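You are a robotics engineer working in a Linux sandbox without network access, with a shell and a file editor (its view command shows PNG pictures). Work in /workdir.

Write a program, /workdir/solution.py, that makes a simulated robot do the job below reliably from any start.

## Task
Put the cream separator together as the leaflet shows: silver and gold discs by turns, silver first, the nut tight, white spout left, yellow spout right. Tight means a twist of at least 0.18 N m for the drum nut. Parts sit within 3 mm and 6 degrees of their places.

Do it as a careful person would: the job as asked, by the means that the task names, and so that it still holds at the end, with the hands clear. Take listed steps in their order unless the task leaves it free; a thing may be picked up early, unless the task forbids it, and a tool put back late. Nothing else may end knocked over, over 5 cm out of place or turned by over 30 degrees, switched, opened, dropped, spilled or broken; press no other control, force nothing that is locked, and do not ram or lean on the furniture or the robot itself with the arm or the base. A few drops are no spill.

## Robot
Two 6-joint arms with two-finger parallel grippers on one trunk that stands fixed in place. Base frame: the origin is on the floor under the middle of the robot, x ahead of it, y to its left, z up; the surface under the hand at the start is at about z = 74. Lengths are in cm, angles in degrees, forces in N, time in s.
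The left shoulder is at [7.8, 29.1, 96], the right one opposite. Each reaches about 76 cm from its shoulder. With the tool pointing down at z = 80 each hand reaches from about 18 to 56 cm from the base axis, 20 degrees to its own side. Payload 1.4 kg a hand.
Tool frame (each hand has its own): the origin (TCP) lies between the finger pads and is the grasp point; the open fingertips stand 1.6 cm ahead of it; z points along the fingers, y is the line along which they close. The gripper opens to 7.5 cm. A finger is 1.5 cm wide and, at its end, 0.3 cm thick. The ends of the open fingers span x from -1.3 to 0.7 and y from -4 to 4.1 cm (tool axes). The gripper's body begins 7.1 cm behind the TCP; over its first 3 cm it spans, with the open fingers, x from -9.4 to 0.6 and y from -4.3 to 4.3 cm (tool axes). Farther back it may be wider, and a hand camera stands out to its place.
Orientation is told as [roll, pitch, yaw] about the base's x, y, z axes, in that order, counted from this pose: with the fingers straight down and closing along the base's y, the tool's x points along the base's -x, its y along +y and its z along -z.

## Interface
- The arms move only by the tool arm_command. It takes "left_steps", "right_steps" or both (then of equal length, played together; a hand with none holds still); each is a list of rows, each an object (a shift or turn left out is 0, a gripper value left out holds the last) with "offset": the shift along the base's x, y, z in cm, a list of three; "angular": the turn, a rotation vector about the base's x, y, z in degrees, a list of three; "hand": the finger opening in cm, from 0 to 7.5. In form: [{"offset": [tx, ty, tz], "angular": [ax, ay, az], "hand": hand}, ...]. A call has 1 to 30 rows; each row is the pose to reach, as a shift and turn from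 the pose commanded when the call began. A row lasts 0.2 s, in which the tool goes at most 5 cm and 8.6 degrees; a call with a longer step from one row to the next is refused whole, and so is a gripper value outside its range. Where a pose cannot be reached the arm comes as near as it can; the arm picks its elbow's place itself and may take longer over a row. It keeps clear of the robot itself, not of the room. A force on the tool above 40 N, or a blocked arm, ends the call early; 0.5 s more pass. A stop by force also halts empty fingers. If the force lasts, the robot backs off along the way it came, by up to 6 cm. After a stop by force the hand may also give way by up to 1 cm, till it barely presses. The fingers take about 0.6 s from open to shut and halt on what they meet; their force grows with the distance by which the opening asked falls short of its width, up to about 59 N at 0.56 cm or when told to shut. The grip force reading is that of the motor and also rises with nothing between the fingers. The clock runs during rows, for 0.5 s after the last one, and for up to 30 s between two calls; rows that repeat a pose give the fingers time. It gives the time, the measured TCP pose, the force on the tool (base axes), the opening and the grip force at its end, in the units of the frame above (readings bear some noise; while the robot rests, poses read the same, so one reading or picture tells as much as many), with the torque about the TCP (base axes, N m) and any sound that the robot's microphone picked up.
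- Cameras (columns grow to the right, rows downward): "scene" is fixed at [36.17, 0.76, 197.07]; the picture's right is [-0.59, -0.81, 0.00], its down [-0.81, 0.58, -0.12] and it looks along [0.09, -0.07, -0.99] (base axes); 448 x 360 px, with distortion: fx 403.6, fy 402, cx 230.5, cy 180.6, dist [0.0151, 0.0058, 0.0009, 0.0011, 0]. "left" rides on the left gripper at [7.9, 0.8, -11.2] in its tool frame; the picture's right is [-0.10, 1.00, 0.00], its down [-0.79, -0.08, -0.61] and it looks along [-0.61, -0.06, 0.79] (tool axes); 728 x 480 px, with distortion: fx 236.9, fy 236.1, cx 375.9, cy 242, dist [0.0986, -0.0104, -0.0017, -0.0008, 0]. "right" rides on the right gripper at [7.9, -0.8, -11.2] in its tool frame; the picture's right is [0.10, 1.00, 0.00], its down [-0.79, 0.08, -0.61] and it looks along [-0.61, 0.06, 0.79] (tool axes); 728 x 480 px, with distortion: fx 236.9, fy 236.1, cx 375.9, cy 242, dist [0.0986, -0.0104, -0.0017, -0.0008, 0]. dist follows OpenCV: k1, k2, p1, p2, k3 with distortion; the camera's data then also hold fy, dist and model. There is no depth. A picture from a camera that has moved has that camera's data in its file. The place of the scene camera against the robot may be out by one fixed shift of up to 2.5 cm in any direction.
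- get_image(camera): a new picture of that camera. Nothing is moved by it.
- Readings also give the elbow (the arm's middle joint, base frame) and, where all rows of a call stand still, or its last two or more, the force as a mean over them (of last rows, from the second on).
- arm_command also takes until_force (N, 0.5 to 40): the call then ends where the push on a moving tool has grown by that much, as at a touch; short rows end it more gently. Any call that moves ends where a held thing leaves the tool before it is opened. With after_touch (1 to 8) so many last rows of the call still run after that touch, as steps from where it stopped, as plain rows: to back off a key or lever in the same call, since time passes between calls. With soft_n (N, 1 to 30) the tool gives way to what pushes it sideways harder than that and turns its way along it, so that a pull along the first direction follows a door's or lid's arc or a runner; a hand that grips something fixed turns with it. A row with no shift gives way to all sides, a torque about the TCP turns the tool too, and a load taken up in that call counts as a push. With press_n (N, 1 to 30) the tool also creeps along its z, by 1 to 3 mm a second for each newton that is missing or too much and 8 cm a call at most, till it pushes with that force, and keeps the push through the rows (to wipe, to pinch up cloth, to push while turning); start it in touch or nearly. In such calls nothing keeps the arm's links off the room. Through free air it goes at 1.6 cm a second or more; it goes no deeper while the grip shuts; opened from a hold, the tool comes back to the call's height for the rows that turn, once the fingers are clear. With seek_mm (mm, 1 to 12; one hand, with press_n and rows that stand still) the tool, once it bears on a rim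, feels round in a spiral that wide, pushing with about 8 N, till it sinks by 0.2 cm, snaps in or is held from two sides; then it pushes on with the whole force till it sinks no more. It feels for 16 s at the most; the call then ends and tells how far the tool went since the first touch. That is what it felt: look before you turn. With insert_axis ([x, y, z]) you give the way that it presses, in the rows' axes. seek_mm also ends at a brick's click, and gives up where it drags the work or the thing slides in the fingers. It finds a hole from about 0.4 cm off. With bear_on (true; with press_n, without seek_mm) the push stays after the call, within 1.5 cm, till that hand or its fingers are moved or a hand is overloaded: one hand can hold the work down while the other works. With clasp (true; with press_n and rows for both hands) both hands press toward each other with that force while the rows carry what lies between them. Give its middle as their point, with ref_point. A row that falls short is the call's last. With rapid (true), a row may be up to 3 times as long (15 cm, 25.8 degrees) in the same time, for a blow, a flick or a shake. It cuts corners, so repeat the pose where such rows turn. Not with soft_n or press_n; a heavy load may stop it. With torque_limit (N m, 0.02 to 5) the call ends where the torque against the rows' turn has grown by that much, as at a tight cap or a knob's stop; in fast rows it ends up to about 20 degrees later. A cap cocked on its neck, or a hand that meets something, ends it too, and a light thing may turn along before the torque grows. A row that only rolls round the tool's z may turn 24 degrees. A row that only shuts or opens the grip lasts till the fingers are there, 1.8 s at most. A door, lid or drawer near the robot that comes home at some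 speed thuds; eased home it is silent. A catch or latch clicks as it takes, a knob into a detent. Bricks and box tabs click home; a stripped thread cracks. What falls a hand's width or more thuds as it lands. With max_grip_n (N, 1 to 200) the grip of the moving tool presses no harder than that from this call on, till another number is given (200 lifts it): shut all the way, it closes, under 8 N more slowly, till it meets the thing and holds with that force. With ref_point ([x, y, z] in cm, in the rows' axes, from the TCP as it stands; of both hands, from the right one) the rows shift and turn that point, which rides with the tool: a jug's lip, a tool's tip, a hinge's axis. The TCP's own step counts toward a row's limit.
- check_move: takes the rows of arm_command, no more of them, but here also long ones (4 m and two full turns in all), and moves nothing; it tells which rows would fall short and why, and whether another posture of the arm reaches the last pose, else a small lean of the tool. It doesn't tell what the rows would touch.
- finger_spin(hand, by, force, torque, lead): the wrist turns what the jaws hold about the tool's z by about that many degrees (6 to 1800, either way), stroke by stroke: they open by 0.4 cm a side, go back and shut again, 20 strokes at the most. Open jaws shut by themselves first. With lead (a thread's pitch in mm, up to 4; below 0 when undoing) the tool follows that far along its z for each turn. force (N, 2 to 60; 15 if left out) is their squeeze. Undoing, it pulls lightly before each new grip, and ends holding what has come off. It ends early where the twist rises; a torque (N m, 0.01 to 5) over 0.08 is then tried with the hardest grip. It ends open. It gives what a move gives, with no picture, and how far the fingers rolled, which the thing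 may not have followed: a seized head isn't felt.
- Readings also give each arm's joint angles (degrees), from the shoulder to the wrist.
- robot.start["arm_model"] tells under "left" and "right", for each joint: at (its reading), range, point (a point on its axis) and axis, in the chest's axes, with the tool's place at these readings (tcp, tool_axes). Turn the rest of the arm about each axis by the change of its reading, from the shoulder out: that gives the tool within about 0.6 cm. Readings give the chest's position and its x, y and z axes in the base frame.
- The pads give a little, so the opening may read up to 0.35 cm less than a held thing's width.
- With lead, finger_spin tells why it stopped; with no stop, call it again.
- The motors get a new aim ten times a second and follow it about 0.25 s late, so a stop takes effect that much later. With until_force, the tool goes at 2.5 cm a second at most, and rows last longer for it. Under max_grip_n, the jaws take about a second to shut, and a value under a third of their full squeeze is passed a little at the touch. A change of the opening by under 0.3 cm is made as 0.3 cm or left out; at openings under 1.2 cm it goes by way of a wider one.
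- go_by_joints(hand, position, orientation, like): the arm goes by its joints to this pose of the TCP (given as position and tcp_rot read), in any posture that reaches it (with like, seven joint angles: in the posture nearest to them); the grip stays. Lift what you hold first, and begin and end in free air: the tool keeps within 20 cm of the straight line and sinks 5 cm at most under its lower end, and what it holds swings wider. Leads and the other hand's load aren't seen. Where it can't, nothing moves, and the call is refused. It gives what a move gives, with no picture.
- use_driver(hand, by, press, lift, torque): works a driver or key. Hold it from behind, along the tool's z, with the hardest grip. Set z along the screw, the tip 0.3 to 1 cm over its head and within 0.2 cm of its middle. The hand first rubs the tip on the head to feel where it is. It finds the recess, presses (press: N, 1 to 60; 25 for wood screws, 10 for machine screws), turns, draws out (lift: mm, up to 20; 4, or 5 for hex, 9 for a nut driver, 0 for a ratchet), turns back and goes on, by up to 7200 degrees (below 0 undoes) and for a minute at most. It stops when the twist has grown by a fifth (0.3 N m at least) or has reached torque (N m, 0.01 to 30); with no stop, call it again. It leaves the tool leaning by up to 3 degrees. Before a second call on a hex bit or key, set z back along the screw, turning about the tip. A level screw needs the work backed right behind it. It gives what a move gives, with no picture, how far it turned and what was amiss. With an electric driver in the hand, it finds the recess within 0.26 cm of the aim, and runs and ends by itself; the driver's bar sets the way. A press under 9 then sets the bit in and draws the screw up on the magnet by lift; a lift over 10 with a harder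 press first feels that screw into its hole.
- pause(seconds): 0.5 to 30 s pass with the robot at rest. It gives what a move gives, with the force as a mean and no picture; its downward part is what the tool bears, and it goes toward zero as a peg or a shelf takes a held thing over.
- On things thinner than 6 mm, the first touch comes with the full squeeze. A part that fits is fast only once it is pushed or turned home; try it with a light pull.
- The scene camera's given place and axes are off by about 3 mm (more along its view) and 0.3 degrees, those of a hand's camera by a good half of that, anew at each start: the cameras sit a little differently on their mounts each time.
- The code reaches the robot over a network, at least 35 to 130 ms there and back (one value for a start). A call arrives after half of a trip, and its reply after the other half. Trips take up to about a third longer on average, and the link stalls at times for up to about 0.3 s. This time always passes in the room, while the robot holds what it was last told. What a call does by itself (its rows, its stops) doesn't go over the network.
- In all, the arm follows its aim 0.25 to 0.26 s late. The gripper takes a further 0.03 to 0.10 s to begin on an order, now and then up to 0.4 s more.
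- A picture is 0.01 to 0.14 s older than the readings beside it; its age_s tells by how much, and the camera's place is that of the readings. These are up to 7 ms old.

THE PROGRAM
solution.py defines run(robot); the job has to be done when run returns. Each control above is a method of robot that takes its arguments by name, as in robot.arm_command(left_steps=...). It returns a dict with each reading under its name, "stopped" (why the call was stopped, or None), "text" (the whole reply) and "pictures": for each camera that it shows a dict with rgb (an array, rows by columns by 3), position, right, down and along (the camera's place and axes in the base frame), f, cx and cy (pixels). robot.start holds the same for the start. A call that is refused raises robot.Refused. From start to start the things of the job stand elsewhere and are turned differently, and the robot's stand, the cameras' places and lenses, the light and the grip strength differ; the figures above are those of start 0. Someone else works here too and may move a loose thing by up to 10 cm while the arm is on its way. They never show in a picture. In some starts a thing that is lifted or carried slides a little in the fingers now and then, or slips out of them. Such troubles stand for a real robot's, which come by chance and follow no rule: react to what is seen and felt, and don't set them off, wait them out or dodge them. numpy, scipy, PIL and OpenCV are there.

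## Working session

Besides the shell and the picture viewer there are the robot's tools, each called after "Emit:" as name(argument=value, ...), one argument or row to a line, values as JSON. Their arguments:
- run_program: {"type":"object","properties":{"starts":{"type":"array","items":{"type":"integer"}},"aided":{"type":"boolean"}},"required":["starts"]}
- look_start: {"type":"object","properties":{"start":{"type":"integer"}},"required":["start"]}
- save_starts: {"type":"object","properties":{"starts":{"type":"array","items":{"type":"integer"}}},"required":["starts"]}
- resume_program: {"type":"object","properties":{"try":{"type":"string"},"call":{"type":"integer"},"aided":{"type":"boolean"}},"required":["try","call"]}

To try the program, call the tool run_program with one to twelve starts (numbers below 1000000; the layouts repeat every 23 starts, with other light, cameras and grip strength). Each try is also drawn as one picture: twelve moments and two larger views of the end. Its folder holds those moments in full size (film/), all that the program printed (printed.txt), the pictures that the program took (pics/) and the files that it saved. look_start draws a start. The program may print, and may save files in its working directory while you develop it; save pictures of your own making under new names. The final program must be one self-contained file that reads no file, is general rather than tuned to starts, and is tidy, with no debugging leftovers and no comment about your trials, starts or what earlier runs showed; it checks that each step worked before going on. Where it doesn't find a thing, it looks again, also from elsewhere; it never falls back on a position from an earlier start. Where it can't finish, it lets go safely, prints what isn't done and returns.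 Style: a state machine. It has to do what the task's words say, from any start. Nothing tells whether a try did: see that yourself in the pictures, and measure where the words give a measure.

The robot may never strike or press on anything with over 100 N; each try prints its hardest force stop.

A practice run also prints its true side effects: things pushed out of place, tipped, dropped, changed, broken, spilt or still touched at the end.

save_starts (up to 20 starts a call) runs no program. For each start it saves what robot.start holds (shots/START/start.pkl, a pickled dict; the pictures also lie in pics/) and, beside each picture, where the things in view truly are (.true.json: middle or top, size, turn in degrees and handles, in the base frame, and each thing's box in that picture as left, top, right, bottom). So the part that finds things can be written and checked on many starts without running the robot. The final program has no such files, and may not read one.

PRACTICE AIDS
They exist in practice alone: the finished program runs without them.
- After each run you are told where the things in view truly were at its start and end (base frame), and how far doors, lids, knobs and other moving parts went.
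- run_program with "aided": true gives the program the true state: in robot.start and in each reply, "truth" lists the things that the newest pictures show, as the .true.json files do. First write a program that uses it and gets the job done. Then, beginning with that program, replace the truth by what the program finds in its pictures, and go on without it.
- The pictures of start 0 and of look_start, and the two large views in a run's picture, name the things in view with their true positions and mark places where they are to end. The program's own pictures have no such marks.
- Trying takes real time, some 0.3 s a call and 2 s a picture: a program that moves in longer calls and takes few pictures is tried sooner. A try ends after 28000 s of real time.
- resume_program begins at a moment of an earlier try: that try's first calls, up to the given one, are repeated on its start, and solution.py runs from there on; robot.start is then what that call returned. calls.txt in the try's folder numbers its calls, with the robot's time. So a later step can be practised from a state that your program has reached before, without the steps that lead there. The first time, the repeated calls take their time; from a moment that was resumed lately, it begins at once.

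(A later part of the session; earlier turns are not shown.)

```bash
cd /workdir; cat src/50_plan.py
```

```text
# ---------------------------------------------------------------- planning grips, ways and viewpoints

BACK_OFF = 6.0      # how far behind a grip the hand stops to look
LIFT = 2.8          # how far a part is lifted straight up
HOVER = 0.8         # how far over the stack a part is lined up
SLACK = 0.12        # how far over its seat a part with play is let go, so that the hand doesn't push it aside


def gap(balls, bodies, floor=TRAY):
    """The least distance from some balls to the floor, the robot's trunk and shoulders, and some bodies; exact up to 4 cm."""
    x, y, z, r = balls.T
    trunk = np.hypot(np.maximum(x - 17.2, 0), np.maximum(z - 85.7, 0))
    shoulder = np.hypot(np.maximum(np.hypot(x - 6, abs(y) - 30) - 6, 0), np.maximum(z - 101, 0))
    least = (np.minimum(np.minimum(trunk, shoulder), z - floor) - r).min()
    for shape, pose in bodies:
        near = balls[np.linalg.norm(balls[:, :3] - pose(shape.middle), axis=1) - balls[:, 3] < shape.extent + 4]
        if len(near):
            least = min(least, (shape.distance(pose.inverse()(near[:, :3])) - near[:, 3]).min())
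    return least


def backed(tool, distance):
    return tool.shifted(-distance * tool.axis)


def grip_pose(pinch, azimuth, tilt, side):
    """The tool's pose in a part's frame, leaning toward an azimuth, with the wedge of each finger centred on the pinch."""
    t = np.radians(tilt)
    tip = pinch.tip + max(-1.1 * np.sin(t), 0)
    depth = pinch.level - tip
    corner = np.array([1.6 * np.sin(t) - 0.55 * np.cos(t), 0, -1.6 * np.cos(t) - 0.55 * np.sin(t)])
    ahead = (1.1 * np.cos(t) - depth * np.tan(t) + (depth - 1.1 * np.sin(t)) * np.tan(np.radians(42) - t)) / 2
    return Pose(R=spin(azimuth)) * Pose([-ahead, side * pinch.offset, tip] - corner, tool_axes(0, tilt))


def ease(arm, tools, opening, bodies, floor=TRAY, shunned=()):
    """How comfortably the arm takes some tool poses: (the least gap, a score), or None if it can't.

    It has to come near some bodies; those that are shunned are given a wider berth."""
    readings = []
    for tool in tools:
        readings.append(arm.solve(tool))
        if readings[-1] is None:
            return None
    balls = np.vstack([arm.balls(q, opening, False) for q in readings])
    berth = gap(balls, shunned, 0) if shunned else np.inf
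    least = min(berth, gap(balls, bodies, floor))
    room = min(arm.room(q) for q in readings)
    twist = max(abs(np.degrees(q[4]) - 90) + 0.3 * abs(np.degrees(q[5])) for q in readings)
    return least, 4 * min(least, 0.8) + 2.5 * min(berth, 1.3) + 0.15 * min(room, 10) - 0.02 * twist


def plan_setting(arm, step, hold, axis, bodies):
    """The best turn about the stack's axis for setting a part down that is held so: (score, turn), or None."""
    pinch, options = PINCHES[step.kind], []
    period = SHAPES[step.kind].period if step.bases else 360
    turns = np.arange(0, 360, 10) if step.turn is None else step.turn + np.arange(0, 360, period)
    for angle in turns:
        tools = [axis * Pose(UP * height, spin(angle - twist)) * step.posture * hold.inverse()
                 for height, twist in ((step.entry + HOVER, 0), (step.seat + step.drop, step.twist))]
        found = ease(arm, tools + [backed(tools[1], 3)], pinch.width + 1.0, bodies, min(TRAY, axis.p[2]))
        if found and found[0] > 0:
            options.append((found[1], angle))
    return max(options, default=None)


def ground(thing):
    """The height of the floor, going by a thing's lowest point, and the edge of the board on which it leans, if it does."""
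    pose, slope, floor = thing.pose, np.hypot(*thing.pose.axis[:2]), thing.lowest
    if floor > TRAY + 0.7 or thing.toppled:
        return min(floor, TRAY), []
    if slope < 0.07:
        return pose.p[2], []
    radius = min(thing.shape.profile, key=lambda corner: corner[1] * pose.axis[2] - corner[0] * slope)[0]
    uphill = ((TRAY - TABLE) / slope - radius) * pose.axis[2] - 0.3 + BOARD.radius
    return floor, [(BOARD, Pose([*(pose.p - uphill * level(heading(pose.axis)))[:2], floor]))]


def spout_in_sight(arm, shape, grip):
    """The share of a part's spout, if it has one, that the hand's camera sees in a grip."""
    if not shape.rods:
        return 0.0
    camera, points = grip * arm.mount, np.vstack([np.linspace(a, b, 6) for a, b, _ in shape.lines[:4]])
    return np.mean(arm.lens.sees(arm.lens.project(camera.inverse()(points))) & ~shape.hides(camera.p, points))


def standing_grips(arm, thing, pinch, step):
    """Sets of grips on a standing part that differ by a turn about its axis, each set with its demerit."""
    tilts = range(-5 * int(angle_between(UP, thing.pose.axis) / 5), step.tilt + 1, 5)
    outward = arm.outward(thing.pose.p) - thing.pose.yaw
    for tilt, side in itertools.product(tilts, (-1, 1) if pinch.offset else (1,)):
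        yield abs(tilt - 15) / 40, [grip_pose(pinch, outward + lean, tilt, side) for lean in range(-80, 81, 10)]


def lying_grips(thing, pinch, step):
    """The same for a toppled part. For its place in the stack the camera has to be on the side of its base.

    One that stands on its head is gripped across the way in which it is to be tipped."""
    bearing, rolls = (heading(step.posture.axis), [0]) if thing.upturned else (heading(thing.pose.axis), range(-30, 31, 15))
    for way, tilt in itertools.product((0,) if step.bases else (0, 180), range(-50, 61, 5)):
        R = tool_axes(bearing + way, tilt)
        grip = thing.pose.inverse() * Pose(thing.pose(UP * pinch.level) - R @ (-0.1, 0, 1), R)
        if angle_between(-UP, grip.axis) <= step.tilt:
            yield abs(tilt) / 40, [Pose(R=spin(roll)) * grip for roll in rolls]


def plan_grip(arm, thing, step, axis, others, shallower=0.0):
    """The best grip with which a part can be both taken and set down, as the tool's pose in the part's frame, or None.

    A part that is only to be put aside may be taken by the very top of its rim, which lets the hand reach farther."""
    floor, board = ground(thing)
    pinch, options = thing.pinch._replace(tip=thing.pinch.tip + shallower), []
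    marks = thing.pose(thing.shape.landmarks)
    tall = [(shape, pose) for shape, pose in others if shape.height > 4 and np.linalg.norm(pose.p - thing.pose.p) < shape.extent + 15]
    for demerit, grips in lying_grips(thing, pinch, step) if thing.toppled else standing_grips(arm, thing, pinch, step):
        takes = []
        for grip in grips:
            tool = thing.pose * grip
            tools = [tool.shifted((LIFT + 0.8) * UP), tool, backed(tool, BACK_OFF / 2), backed(tool, BACK_OFF)]
            found = ease(arm, tools, pinch.opening, board + [thing.body], floor, others)
            if found and found[0] > 0.05:
                tried = sum(np.exp(-(np.linalg.norm(turn_vector(tool.R @ R.T)) / 0.4) ** 2) for R in thing.failures)
                unseen = max(hidden((tools[2] * arm.mount).p, marks, tall).mean() - 0.3, 0)
                takes.append((found[1] - demerit - 3 * tried - 6 * unseen + 2 * spout_in_sight(arm, thing.shape, grip), grip))
        takes.sort(key=lambda take: -take[0])
        for score, grip in takes[:1 if step.turn is None else None]:
            setting = plan_setting(arm, step, grip.inverse(), axis, others)
            if setting:
                options.append((score + setting[0], grip))
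    if not options and not step.bases and pinch.offset and pinch.level - pinch.tip > 1.4:
        return plan_grip(arm, thing, step, axis, others, shallower + 0.5)
    return max(options, key=lambda option: option[0], default=(0, None))[1]


def plan_turning(arms, axis, bodies):
    """The best stroke for screwing the nut down: (arm, tilt, the azimuths from first to last), or None."""
    pinch, options = PINCHES["nut"], []
    for arm, tilt in itertools.product(arms, range(0, 41, 4)):
        def clear(azimuth):
            tools = [axis * Pose(UP * height) * grip_pose(pinch, azimuth, tilt, 1) for height in (NUT_SEAT, NUT_SEAT + 3.5)]
            found = ease(arm, tools, pinch.opening, bodies)
            return bool(found) and found[0] > 0

        for free, azimuths in itertools.groupby(arm.outward(axis.p) - axis.yaw + np.arange(100, -101, -10), clear):
            azimuths = list(azimuths)
            spare = max(len(azimuths) - 13, 0) // 2
            if free and len(azimuths) > 3:
                options.append((10 * min(len(azimuths), 13) - 2.5 * tilt, arm, tilt, azimuths[spare:spare + 13]))
    return max(options, key=lambda option: option[0])[1:] if options else None


def detours():
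    """Changes of the joints after the start and before the goal of a way: the shoulder raised, then at random."""
    for first, last in sorted(itertools.product(range(0, 41, 8), repeat=2), key=lambda pair: sum(pair) + max(pair)):
        yield np.radians([[0, -first, 0, 0, 0, 0], [0, -last, 0, 0, 0, 0]])
    chance = np.random.default_rng(0).normal([0, -20, 0, 0, 0, 0], [15, 15, 25, 25, 8, 8], (150, 2, 6))
    yield from np.radians(chance * np.linspace(0.4, 1.3, 150)[:, None, None])


def plan_way(arm, goal, bodies, height):
    """Readings that lead to a goal clear of some bodies, and over some height as far as may be."""
    def gaps_at(q):
        balls = arm.balls(q)
        return np.array([gap(balls, bodies), 2.5 + 0.3 * ((balls[:, 2] - balls[:, 3]).min() - height)])

    ends = np.array([arm.q, goal])
    first, last = gaps_at(arm.q), gaps_at(goal)
    low, high = np.minimum(arm.limits[:, 0], ends), np.maximum(arm.limits[:, 1], ends)
    best = (-np.inf, None)
    for detour in detours():
        corners = [arm.q, *np.clip(ends + detour, low, high), goal]
        path = [q for a, b in zip(corners, corners[1:]) for q in arm.steps(a, b, 2.0)]
        spare = 4 - len(path) / 50      # a way of very many steps passes a posture in which the arm is hard to steer
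        for i, q in enumerate(path):
            wanted = np.minimum(2.5, np.minimum(first + 0.35 * i, last + 0.35 * (len(path) - 1 - i)) - 0.3)
            spare = min(spare, *(gaps_at(q) - wanted))
            if spare < min(best[0], 0):
                break
        if spare > best[0]:
            best = spare, [b for a, b in zip(corners, corners[1:]) if abs(b - a).max() > 0] or [goal]
        if spare >= 0:
            break
    if best[0] < -1.2:
        raise NoWay(f"no clear way for the {arm.hand} arm")
    return best[1]


def plan_vantage(arm, points, bodies, distance=22.0, swing=0.0, rise=40.0, floor=TRAY, hiders=()):
    """Readings at which the hand's camera sees some points past some hiders, from about a given way round and up."""
    middle, holds = np.mean(points, 0), list(itertools.product(range(-45, 46, 15), range(0, 51, 10)))
    places = itertools.product(range(-45, 46, 15), range(10, 71, 10), (1, 1.2, 1.45))
    bearing, pitch, far, pan, tilt = np.array([place + hold for place in places for hold in holds]).T
    a, b = np.radians(arm.outward(middle) + bearing), np.radians(pitch)
    eyes = middle - (far * distance)[:, None] * np.c_[np.cos(a) * np.cos(b), np.sin(a) * np.cos(b), -np.sin(b)]
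    axes = Rotation.from_euler("yz", np.c_[-tilt, np.degrees(a) + pan], degrees=True).as_matrix() @ TOOL_DOWN
    pixels = arm.lens.project((points - eyes[:, None]) @ axes @ arm.mount.R)
    seen = arm.lens.sees(pixels) & ~np.repeat([hidden(eye, points, hiders) for eye in eyes[::len(holds)]], len(holds), 0)
    score = 8 * seen.mean(1) - (abs(bearing - swing) + abs(pitch - rise) + 0.4 * abs(pan)) / 30 - 2 * far
    score -= np.linalg.norm(pixels.clip(0, arm.lens.size).mean(1) - [arm.lens.centre[0], 130], axis=1) / 400
    for i in np.argsort(-score)[:2500]:
        q = arm.solve(Pose(eyes[i] - axes[i] @ arm.mount.p, axes[i]))
        if q is not None and gap(arm.balls(q), bodies, floor) > 3:
            return q
    raise NoWay(f"the {arm.hand} hand finds no place to look from")


class Floor:
    """Where the stand can be: its flange on the bare table, and its crank clear of the parts."""

    ORIGIN, CELL, SIZE = np.array([15.0, -40.0]), 0.5, (140, 150)
    CRANK = np.array([(8.6, 0), (8.6, -3), (8.6, -6.3), (11, -6.3), (13.6, -6.3)])
    PIVOT = 5.6         # a sideways pull at the rim turns the stand about a point this far beyond its axis

    def __init__(self, views, stand):
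        self.cells = np.dstack([*(self.ORIGIN[:, None, None] + self.CELL * np.indices(self.SIZE)), np.full(self.SIZE, TABLE + 0.4)])
        tones = []
        for view in views:
            pixels = view.project(self.cells)
            seen = view.sees(pixels) & (unit(view.pose.p - self.cells)[..., 2] > 0.5)
            seen[seen] = ~hidden(view.pose.p, self.cells[seen], [stand.body])
            tones.append(np.ma.array(view.lookup(view.tone, pixels)[..., 0], mask=~seen))
        tone = np.ma.median(np.ma.stack(tones), 0).filled(0)
        away = np.linalg.norm(self.cells - stand.pose.p, axis=2)
        taken = (tone < 0.7 * np.percentile(tone[(away > 8.5) & (away < 13)], 60)) & (away > 8.6)
        taken = cv2.morphologyEx(taken.astype(np.uint8), cv2.MORPH_OPEN, np.ones((4, 4), np.uint8), anchor=(-1, -1))
        self.bare = cv2.distanceTransform(1 - taken, cv2.DIST_L2, 5) * self.CELL - stand.shape.radius
        self.bare[self.cells[..., 0] > max(stand.pose.p[0], 52) + 2] = 0
        demerit = np.hypot(self.cells[..., 0] - 25, self.cells[..., 1] + 9) + 0.8 * np.clip(4 - self.bare, 0, 4)
        self.goal = self.cells.reshape(-1, 3)[np.argmin(demerit + 99 * ((self.bare < 1.2) | (self.cells[..., 0] < 34)))][:2]

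    def at(self, image, places):
        return View.lookup(image.astype(np.float32), ((places - self.ORIGIN) / self.CELL)[..., ::-1])

    def room(self, places, yaws):
        """How much the stand has to spare at some places and turns."""
        c, s = np.cos(np.radians(yaws))[..., None], np.sin(np.radians(yaws))[..., None]
        crank = places[..., None, :] + np.stack([c * self.CRANK[:, 0] - s * self.CRANK[:, 1], s * self.CRANK[:, 0] + c * self.CRANK[:, 1]], -1)
        return np.minimum(self.at(self.bare, places) - 0.8, self.at(self.clear, crank).min(-1) - 2.3)

    def chart(self, bodies):
        """Works out how much swinging leads to the goal from each place and turn, going round some bodies."""
        self.clear = np.min([shape.distance(pose.inverse()(self.cells + 5.6 * UP)) for shape, pose in bodies], 0)
        i, j, k = np.indices((36, 41, 36))
        toll = np.where(self.room(self.goal + np.stack([i - 4, j - 20], -1), 10.0 * k) > 0, 1.0, 6.0)
        self.far = np.full(toll.shape, 999.0)
        self.far[4, 20, 0] = 0
        for _ in range(60):
            for move in itertools.product((-1, 0, 1), repeat=3):
                shift, twist = np.hypot(*move[:2]), 1.2 * abs(move[2])
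                self.far = np.minimum(self.far, np.roll(self.far, move, (0, 1, 2)) + toll * (max(shift, twist) + 0.35 * min(shift, twist)))

    def cost(self, places, yaws):
        return map_coordinates(self.far, [*(places - self.goal + (4, 20)).T, yaws / 10], order=1, mode="grid-wrap")

    def strokes(self, pose):
        """Swings by the rim, best first: the azimuth of the grip, and the stand's poses on the way.

        A straight pull at the rim would tip the stand, so each swing draws it only a little toward the grip."""
        turns = np.r_[-52:-12:4, -12:13:1.5, 16:53:4]
        azimuth, angle, draw = (g.ravel() for g in np.meshgrid(np.arange(0, 360, 10), turns, np.linspace(0, 0.05, 3), indexing="ij"))
        swept = angle[:, None] * np.linspace(0, 1, 13)
        moves = (draw * abs(angle) + 1j * self.PIVOT * np.radians(angle))[:, None] / 12 * np.exp(1j * np.radians(azimuth[:, None] + swept))
        moves[:, 1:], moves[:, 0] = (moves[:, 1:] + moves[:, :-1]) / 2, 0
        places, yaws = pose.p[:2] + np.dstack([moves.real, moves.imag]).cumsum(1), pose.yaw + swept
        room = self.room(places[:, ::2], yaws[:, ::2])
        cost = self.cost(places[:, -1], yaws[:, -1]) + 999 * (room.min(1) < np.minimum(room[:, 0], 0) - 0.05)
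        for i in np.argsort(cost)[:np.sum(cost < self.cost(places[:1, 0], yaws[:1, 0])[0] - 0.1)]:
            yield azimuth[i], [Pose([*p, pose.p[2]], spin(yaw)) for p, yaw in zip(places[i], yaws[i])]


def plan_stroke(arms, floor, stand, bodies):
    """The best pull that an arm can make: (arm, grip in the stand's frame, the stand's poses), or None."""
    pinch = PINCHES["stand"]
    for azimuth, poses in floor.strokes(stand.pose):
        options = []
        for arm, side in itertools.product(arms, (-1, 1)):
            lean = azimuth - 90 * side
            if abs(wrap(lean - arm.outward(stand.pose.p))) > 80:
                continue
            for tilt in range(5, 46, 8):
                grip = grip_pose(pinch, lean - stand.pose.yaw, tilt, side)
                tools = [poses[-1] * grip, poses[0] * grip, poses[6] * grip] + [backed(p * grip, BACK_OFF) for p in (poses[0], poses[-1])]
                found = ease(arm, tools, pinch.opening, bodies)
                if found and found[0] > 1.5 and min(arm.room(arm.solve(tool)) for tool in tools[:3]) > 4:
                    if ease(arm, tools[1:2], pinch.opening, [stand.body])[0] > -0.05:
                        options.append((found[1] - tilt / 15, arm, grip))
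        if options:
            return *max(options, key=lambda option: option[0])[1:], poses
    return None
```

```bash
cd /workdir; sed -n 1,400p src/60_job.py
```

```text
# ---------------------------------------------------------------- the job

# Where each hand first looks from: the TCP, and the tool's lean, its swing from straight outward and its roll.
SURVEY = {
    "left": [((32, -6, 93), 5, 0, 60), ((42, -1, 93), 10, 30, 60), ((56, 9, 94), 35, 0, 30), ((45, 11, 93), 5, -10, 90),
             ((50, 30, 93), 0, 20, 70), ((56, 36, 94), 25, 15, 0), ((45, 29, 93), 0, 0, 50), ((32, 18, 93), 5, 10, 20),
             ((34, 29, 93), 0, 30, -20), ((42, 30, 93), -5, 30, -50), ((52, -5, 94), 25, 10, -120), ((51, 11, 93), 5, 0, -110),
             ((52, 42, 93), 10, 20, -120), ((47, 37, 93), -5, -40, -70)],
    "right": [((34, -50, 94), 0, 10, 20), ((35, -43, 95), 5, 30, -10), ((52, -50, 94), 20, -30, -40), ((57, -28, 94), 15, 0, -100),
              ((55, -39, 94), 10, -40, -70), ((55, -31, 94), 5, 0, -110), ((51, -21, 93), 0, -30, -80), ((55, -49, 95), 35, -20, 100),
              ((57, -58, 96), 30, 0, 110), ((50, -60, 94), 15, 20, 90), ((54, -39, 93), 5, 20, 90), ((49, -15, 93), 10, 10, 40)],
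}
PATIENCE = 8        # how many troubles one step may bring before the job is given up


def aside(kind):
    """The step of setting a part down on a free place. A disc is let go before the fingertips under it touch."""
    return Step(kind, 0, LIFT, drop=0.9 * (PINCHES[kind].tip < 0))


def spout_rooms(bodies):
    """The spaces that a hand had better keep out of, round the spouts of some bodies."""
    return [(SPOUT_ROOM, pose) for shape, pose in bodies if shape.rods]


def proud(shape, pose, seat):
    """How far the highest side of a part's base stands over its seat."""
    return pose.p[2] - seat + min(shape.radius, 5.5) * np.hypot(*pose.axis[:2])


class Job:
    """The state machine. Each state is a method that returns the next one."""

    def __init__(self, robot):
        self.robot = robot
        self.arms = self.left, self.right = Arm(robot, "left"), Arm(robot, "right")
        self.arm = None             # the arm that is out; the other one is parked
        self.loose = []             # the parts on the table
        self.stack = []             # the stand and the parts on it
        self.holders = []           # the pegs that the parts came on
        self.spots = []             # flat places where parts have stood
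        self.lost = []              # parts that are no longer where they were
        self.floor = None           # where the stand can be
        self.strokes = 0            # how often the stand was pulled
        self.plan = None            # the arm, the part and the grip of the next pick
        self.step = None            # where the part is to go, over ...
        self.axis = None            # ... this pose of the stand or of a spot,
        self.turn = 0               # ... turned by so much
        self.misses = 0             # how often the part in the hand has missed its seat
        self.trim = np.zeros(3)     # how far beside the axis the hand aims
        self.twists = []            # the wrist's torque after each stroke in which the nut turned freely
        self.tight = False
        self.troubles = Counter()   # by the height of the stack
        self.state = self.survey

    def run(self):
        while self.state:
            try:
                self.state = self.state()
            except (Trouble, self.robot.Refused) as trouble:
                print(f"{self.state.__name__}: {trouble}")
                self.troubles[len(self.stack)] += 1
                self.state = self.recover if self.troubles[len(self.stack)] < PATIENCE + 6 else self.report

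    # ---- getting about

    @property
    def stand(self):
        return self.stack[0]

    def things(self, *without):
        return [t for t in self.loose + self.stack if t not in without]

    def bodies(self, *without):
        return [t.body for t in self.things(*without)] + self.holders

    def travel(self, arm, goal, hold=2):
        """Takes an arm to some readings; the other one makes room first."""
        if goal is None:
            raise NoWay(f"the {arm.hand} arm can't reach its goal")
        if self.arm not in (arm, None):
            self.park(self.arm)
        self.arm = arm
        if arm.adrift:
            arm.take_up()
        height = TALLEST + 3 if self.lost or not self.stack else 0
        stopped = arm.follow(plan_way(arm, goal, self.bodies(), height), 2.2 if arm.load else 3.0, hold=hold)
        if stopped:
            raise Trouble(f"the {arm.hand} arm was stopped on its way: {stopped}")

    def park(self, arm):
        self.arm = arm
        self.travel(arm, arm.joints(Pose((28, 44 * arm.side, 103), tool_axes(32 * arm.side, 10))), 0)
        self.arm = None

    def withdraw(self, arm):
        """Draws the open fingers back from what they held, the clearest way that the arm can go."""
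        tool, bodies, options = arm.pose, self.bodies(), []
        inward = -level(arm.outward(tool.p))
        for way in (-tool.axis, UP, unit(UP + inward), unit(UP + 2 * inward)):
            goals = [arm.solve(tool.shifted(far * way), 2.5) for far in (1.5, 3, 5)]
            if all(q is not None for q in goals):
                options.append((min(0.2, *(gap(arm.balls(q), bodies) for q in goals)) - 0.01 * len(options), way))
        if options:
            arm.move(tool.shifted(5 * max(options, key=lambda option: option[0])[1]), 1.2, hold=2)

    # ---- looking

    def view_of(self, arm, thing, **how):
        """A picture of a thing from a good place."""
        points, hiders = thing.pose(thing.shape.landmarks), self.bodies(thing) if thing in self.loose else ()
        self.travel(arm, plan_vantage(arm, points, self.bodies(), 13 + 1.3 * thing.shape.extent, hiders=hiders, **how), 3)
        return arm.look()

    def overview(self, arm):
        """Pictures of an arm's side of the table, from other places after each trouble."""
        count = sum(self.troubles.values())
        for place, tilt, swing, roll in SURVEY[arm.hand]:
            place = place + min(count, 1) * (3 * level(140 * count) + UP)
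            goal = arm.solve(Pose(place, tool_axes(arm.outward(place) + swing, tilt + 5 * (count % 3), roll)))
            if goal is not None and gap(arm.balls(goal), self.bodies()) > 3:
                with suppress(NoWay):
                    self.travel(arm, goal, 3)
                    yield arm.look()

    def nearest_arm(self, thing):
        return min(self.arms, key=lambda arm: np.linalg.norm(thing.pose.p - arm.points[0]))

    def relocate(self, thing, pose):
        """Notes a thing's new pose; the stand takes along what is on it."""
        change = pose * thing.pose.inverse()
        for part in self.stack if thing is self.stand else [thing]:
            part.pose = change * part.pose

    def measure(self, arm, thing, doubt, reach):
        """Measures a thing's place and turn anew from two sides. Returns whether it showed."""
        fits = []
        for swing in (-35, 35):
            with suppress(NoWay):
                fit = refit(self.view_of(arm, thing, swing=swing, rise=35), thing, self.things(), doubt, reach)
                fits += [fit] if fit else []
        if fits:
            seen = Thing(thing.kind, fuse(fits))
            if thing.shape.lines:
                find_turn([(fit.view, Pose(fit.pose.p, seen.pose.R)) for fit in fits], seen, self.things(thing))
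                seen.pose = fuse([Fit(fit.view, [(thing.shape, Pose())], Pose(fit.pose.p, seen.pose.R), spread(0.3, 0.2, 0.3, 3),
                                      fit.hiders, True) for fit in fits])
            self.relocate(thing, seen.pose)
        return bool(fits)

    def lose(self, thing, why):
        """Notes that a thing has to be looked for."""
        self.loose = [t for t in self.loose if t is not thing]
        self.stack = [t for t in self.stack if t is not thing or t.kind == "stand"]
        self.lost += [thing] * (thing not in self.lost)
        return Trouble(f"the {thing.kind} {why}")

    def sight_load(self, view):
        """Measures how the part sits in the hand."""
        arm, thing = view.arm, view.arm.load
        thing.pose = arm.pose * arm.hold
        pose = arm.holds() and held_pose(view, thing, self.stack)
        if not pose:
            raise Trouble(f"the {thing.kind} doesn't show in the hand")
        note('  in hand', (arm.pose.inverse() * pose).p - arm.hold.p, np.degrees(turn_vector((arm.pose.inverse() * pose).R @ arm.hold.R.T)), 'o %.2f' % arm.opening, level=1)
        thing.pose, arm.hold = pose, arm.pose.inverse() * pose

    def sight_stack(self, view, kinds, hiders=(), reach=0.0):
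        """Where the stand is by the look of some parts of the stack, or None. The stack's parts are shifted there."""
        back = self.stand.pose.inverse()
        seen = [t for t in self.stack if t.kind in kinds]
        hiders = [t.body for t in self.stack if t not in seen] + list(hiders)
        guesses = [self.stand.pose]
        for thing in seen if reach else ():
            others = hiders + [t.body for t in seen if t is not thing]
            guesses.append(self.stand.pose.shifted(align(view, *thing.body, reach, 0.5, others)[0].p - thing.pose.p))
        fit = max((Fit(view, [(t.shape, back * t.pose) for t in seen], guess, spread(0.5, 0.2, 0.3), hiders) for guess in guesses),
                  key=lambda f: f.match)
        note('  stack', fit.pose.p - self.stand.pose.p, 'lean %.1f m %.2f w %.0f' % (angle_between(UP, fit.pose.axis), fit.match, fit.weight), np.sqrt(np.diag(fit.doubt))[:3], level=1)
        if fit.match < 0.4:
            return None
        middle = seen[-1].pose(seen[-1].shape.middle)
        for thing in self.stack:
            thing.pose = thing.pose.shifted(((fit.pose * back)(middle) - middle) * [1, 1, 0])
        return fit.pose

    def sight_top(self, view, step):
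        """The pose of the stack's newest part from the stand, or None if a picture doesn't show it, or not its spout."""
        thing, doubt = self.stack[-1], spread(0.1, 0.4, 2, 4)
        axis = self.sight_stack(view, step.bases) or self.stand.pose
        guess, hiders = axis * self.stand.pose.inverse() * thing.pose, [t.body for t in self.stack[:-1]]
        fit = best_fit(view, thing.shape, turned_about(thing.shape, guess) + leaning(thing.shape, guess), doubt, hiders)
        if fit.match < 0.6:
            askew = best_fit(view, thing.shape, [guess], spread(0.5, 0.8, 8, 4), hiders, WIDE_BLURS)
            fit = askew if askew.match > fit.match + 0.08 else fit
        if thing.shape.rods:
            swung = Thing(thing.kind, fit.pose)
            if find_turn([(view, fit.pose)], swung, self.stack[:-1]) < 10:
                return None
            if abs(wrap(swung.pose.yaw - fit.pose.yaw)) > 4:
                fit = best_fit(view, thing.shape, [swung.pose], doubt, hiders)
        note('  top m %.2f w %.0f' % (fit.match, fit.weight), level=1)
        return axis.inverse() * fit.pose if fit.match > 0.45 else None

    # ---- states: finding the parts

    def survey(self):
        """Looks over the table, finds the parts and calibrates the arms on them."""
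        views = []
        self.park(self.right)
        for arm in self.arms:
            if arm.opening < 7.3:
                arm.grip(7.5)
            views += self.overview(arm)
            arm.find_fingers([view for view in views if view.arm is arm])
        things = work_out(self.arms, views)
        self.stack = [t for t in things if t.kind == "stand"]
        self.loose = [t for t in things if t.kind != "stand"]
        if not self.stack:
            self.loose = []
            raise Trouble("the stand wasn't found")
        self.holders = [(HOLDERS[t.kind], Pose([*t.pose.p[:2], REST[t.kind]])) for t in self.loose if t.kind in HOLDERS]
        self.spots = [t.home for t in things if t.home and t.shape.radius > 2.8]
        self.floor = Floor(views, self.stand)
        note('found', len(things), [(t.kind, t.pose.p.round(1).tolist(), round(angle_between(UP, t.pose.axis))) for t in things], level=1)
        return self.choose

    def search(self):
        """Looks for a part that is missing: round where it last was, then all over the table."""
        thing, views = self.lost[0], []
        known = self.loose if thing is self.stand else self.things()
        nearby = [(middle - 16, middle + 16) for middle in thing.pose.p[:2]]
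        for pictures, area in ((self.views_round(thing), nearby), (itertools.chain(*map(self.overview, self.arms)), WORK_AREA)):
            views += pictures
            finds = [t for ways in (standing, lying, on_its_head) for t in find(views, thing.kind, known, ways(thing.kind), area)]
            if finds:
                found = max(finds, key=lambda t: confirm(views, t, known))
                note('refound', found.kind, found.pose.p, found.pose.axis, 'from', thing.pose.p)
                self.lost.remove(thing)
                if thing is not self.stand:
                    self.loose.append(thing)
                self.relocate(thing, Pose(found.pose.p, turn_onto(thing.pose.axis, found.pose.axis) @ thing.pose.R))
                arms = sorted(self.arms, key=lambda arm: arm is not self.nearest_arm(thing))
                if not any(self.measure(arm, thing, spread(0.5, 0.5, 2, 2), 0.8) for arm in arms):
                    raise self.lose(thing, "doesn't show from nearby")
                return self.choose
        self.lost.append(self.lost.pop(0))
        raise Trouble(f"the {thing.kind} wasn't found")

    def views_round(self, thing):
        """Pictures of the table round the place where a thing last was."""
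        if thing.pose.p.any():
            arm = self.nearest_arm(thing)
            for way in range(0, 360, 90):
                middle = thing.pose.p + 6 * level(way + 30 * sum(self.troubles.values()))
                points = np.array([(*(middle + 8 * level(a))[:2], TRAY) for a in range(0, 360, 30)])
                with suppress(NoWay):
                    self.travel(arm, plan_vantage(arm, points, self.bodies(), 25, (-40, 40)[way // 180], 60, TALLEST, self.bodies()), 3)
                    yield arm.look()

    def choose(self):
        """Decides what comes next, and how the part is to be gripped."""
        if self.troubles[len(self.stack)] >= PATIENCE or len(self.stack) > len(STEPS):
            return self.finish
        if self.lost:
            return self.search
        if not self.stack:
            return self.survey
        if self.floor:
            return self.move_stand
        if self.stack[-1].kind == "nut" and not self.tight:
            return self.reach_nut
        step = STEPS[len(self.stack) - 1]
        parts = [t for t in self.loose if t.kind == step.kind]
        if not parts:
            self.lost.append(Thing(step.kind, Pose()))
            return self.search
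        if any(self.plan_shift(*shut_in) for shut_in in self.shut_in_by(step)):
            return self.pick
        self.step, self.axis = step, self.stand.pose
        margins = spout_rooms(t.body for t in self.stack[1:])
        self.plan = margins and self.plan_pick(parts, step, self.axis, margins) or self.plan_pick(parts, step, self.axis)
        if self.plan or any(self.plan_tip(t) or self.plan_shift(t, step) or self.plan_swing(t, step) for t in parts):
            return self.pick
        raise self.lose(parts[0], "can't be gripped where it was seen")

    def plan_pick(self, parts, step, axis, coming=(), gone=()):
        """The arm, the part and the grip with which to do a step, or None; some bodies may be yet to come, some things gone."""
        for arm, thing in sorted(itertools.product(self.arms, parts), key=lambda p: np.linalg.norm(p[1].pose.p - p[0].points[0])):
            grip = plan_grip(arm, thing, step, axis, self.bodies(thing, *gone) + list(coming))
            if grip:
                return arm, thing, grip
        return None

    def shut_in_by(self, step):
        """The parts near the stand that no hand could take after a step, each with its step and the bodies to come."""
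        for later in STEPS[len(self.stack):] if SHAPES[step.kind].radius > 5 else ():
            coming = [(SHAPES[s.kind], self.stand.pose * Pose(UP * s.seat, spin(s.turn or 0)))
                      for s in STEPS[len(self.stack) - 1:STEPS.index(later)] if s.kind != "float"]
            coming += spout_rooms(coming)
            for thing in [t for t in self.loose if t.kind == later.kind and np.linalg.norm(t.pose.p - self.stand.pose.p) < 30]:
                gone = [t for t in self.loose if t.kind in [s.kind for s in STEPS[:STEPS.index(later)]]]
                ends = (later, self.stand.pose), (aside(thing.kind), thing.home or thing.pose)
                if not any(self.plan_pick([thing], *end, coming, gone) for end in ends[:1 + (thing.kind not in HOLDERS)]):
                    yield thing, later, coming

    def fits(self, thing, pose):
        """Whether a part would be well clear of the others in some pose."""
        inside = any(t.overlaps(thing.shape, pose) for t in self.things(thing))
        return not inside and gap(placed(thing.shape.balls, pose.shifted(UP)), self.bodies(thing), 0) > 1.0

    def free_spots(self, thing):
        """The flat places where a part could stand; first those that are near and in easy reach."""
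        spots = [spot for spot in self.spots if self.fits(thing, spot)]
        shoulder = self.nearest_arm(thing).points[0]
        return sorted(spots, key=lambda spot: np.linalg.norm(spot.p - thing.pose.p) + 2 * max(np.linalg.norm(spot.p - shoulder), 50))

    def plan_shift(self, thing, step, coming=()):
        """Plans to move a part to a spot from which it can be taken for its step. Returns whether there is one."""
        for spot in self.free_spots(thing) if thing.kind not in HOLDERS else ():
            if self.plan_pick([Thing(thing.kind, spot)], step, self.stand.pose, coming, [thing]):
                self.step, self.axis = aside(thing.kind), spot
                self.plan = self.plan_pick([thing], self.step, spot)
                if self.plan:
                    return True
        return False

    def plan_tip(self, thing):
        """Plans to lay a part that stands on its head down on its side. Returns whether that can be done."""
        for spot, arm, swing in itertools.product(self.free_spots(thing) if thing.upturned else (), self.arms, (0, -45, 45)):
            posture = thing.shape.laid(turn(np.pi / 2 * level(arm.outward(thing.pose.p) + swing + 90)) @ thing.pose.R)
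            self.step, self.axis = aside(thing.kind)._replace(tilt=180, posture=posture), spot
            self.plan = self.plan_pick([thing], self.step, spot)
            if self.plan:
                return True
        return False

    def plan_swing(self, thing, step):
        """Plans to lay a toppled part down the other way round, so that it can be righted. Returns whether that can be done."""
        posture = thing.shape.laid(thing.pose.R)
        for spot, way in itertools.product(self.free_spots(thing) if thing.toppled else (), (180, 150, -150, 120, -120, 105, -105, 90, -90)):
            angle = self.nearest_arm(Thing(thing.kind, spot)).outward(spot.p) + way - heading(posture.axis)
            laid = Thing(thing.kind, spot * Pose(R=spin(angle)) * posture)
            self.step, self.axis = aside(thing.kind)._replace(turn=angle, tilt=180, posture=posture), spot
            self.plan = self.fits(thing, laid.pose) and self.plan_pick([thing], self.step, spot)
            onward = (step, self.stand.pose) if thing.kind in HOLDERS else (aside(thing.kind), spot)
            if self.plan and self.plan_pick([laid], *onward, gone=[thing]):
                return True
        return False

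    # ---- states: bringing the stand within reach

    def move_stand(self):
        """Pulls the stand by its rim toward the place that both hands reach, with the crank at the back."""
        stand, pinch, stroke = self.stand, PINCHES["stand"], None
        stand.pose = Pose(stand.pose.p, spin(stand.pose.yaw))
        self.strokes += 1
        there = np.linalg.norm(stand.pose.p[:2] - self.floor.goal) < 1.2 + 0.2 * self.strokes
        if not (there and abs(stand.pose.yaw) < 2 + 0.1 * self.strokes) and self.strokes < 16:
            self.floor.chart(self.bodies(stand))
            stroke = plan_stroke(self.arms, self.floor, stand, self.bodies(stand))
        if not stroke:
            note('stand at', stand.pose.p, stand.pose.yaw, 'goal', self.floor.goal, 'strokes', self.strokes - 1)
            self.floor = None
            return self.choose
        arm, grip, poses = stroke
        note('stroke', arm.hand, stand.pose.p, stand.pose.yaw, '->', poses[-1].p, poses[-1].yaw, 'tilt', angle_between(-UP, grip.axis), level=1)
        self.reach_for(arm, stand, grip)
        arm.grip(0, pinch.force)
        self.drag(arm, poses)
        arm.grip(pinch.opening)
        self.withdraw(arm)
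        if not self.measure(arm, stand, spread(1.5, 0.2, 0.5), 3.0):
            raise self.lose(stand, "isn't where it was pulled to")
        note('stand', stand.pose.p, stand.pose.yaw, level=1)
        return self.move_stand

    def drag(self, arm, poses):
        """Draws the pinched stand through some poses. The pull grows with the lag; it lifts a little and holds the stand upright."""
        hold, pull, lift = poses[0].inverse() * arm.pose, np.zeros(3), 6.0
        swing = wrap(poses[-1].yaw - poses[0].yaw)
        stride = int(np.clip(1.2 / np.linalg.norm((poses[1] * hold).p - (poses[0] * hold).p), 1, 4))
        tools = [pose * hold for pose in poses[::stride]]
        tools[-1] = poses[-1] * Pose(R=spin(np.sign(swing) * max(3.5 - abs(swing) / 12, 0))) * hold
        for i in range(1, len(tools) + 3):
            last = min(i, len(tools) - 1)
            force = pull + 8 * unit(tools[last].p - tools[last - 1].p)
            if arm.follow(arm.line(tools[last])[-1:], 1.0, np.r_[force + lift * UP, cross(-3 * UP, force)]):
                break
            miss = (tools[last].p - arm.pose.p) * [1, 1, 0]
            note('  miss', tools[last].p - arm.pose.p, np.degrees(turn_vector(tools[last].R @ arm.pose.R.T)), 'F', arm.force, force, lift, arm.opening, level=1)
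            moved = arm.pose * hold.inverse()
            upright = Pose(poses[0].p, spin(moved.yaw))
            self.stand.pose = upright.shifted((arm.pose.p - (upright * hold).p + 6 * (UP - moved.axis)) * [1, 1, 0])
            if i >= len(tools) - 1 and np.linalg.norm(miss) < 0.5:
                break
            pull += 3 * miss
            pull *= min(1, 13 / (np.linalg.norm(pull) + 1e-6))
```

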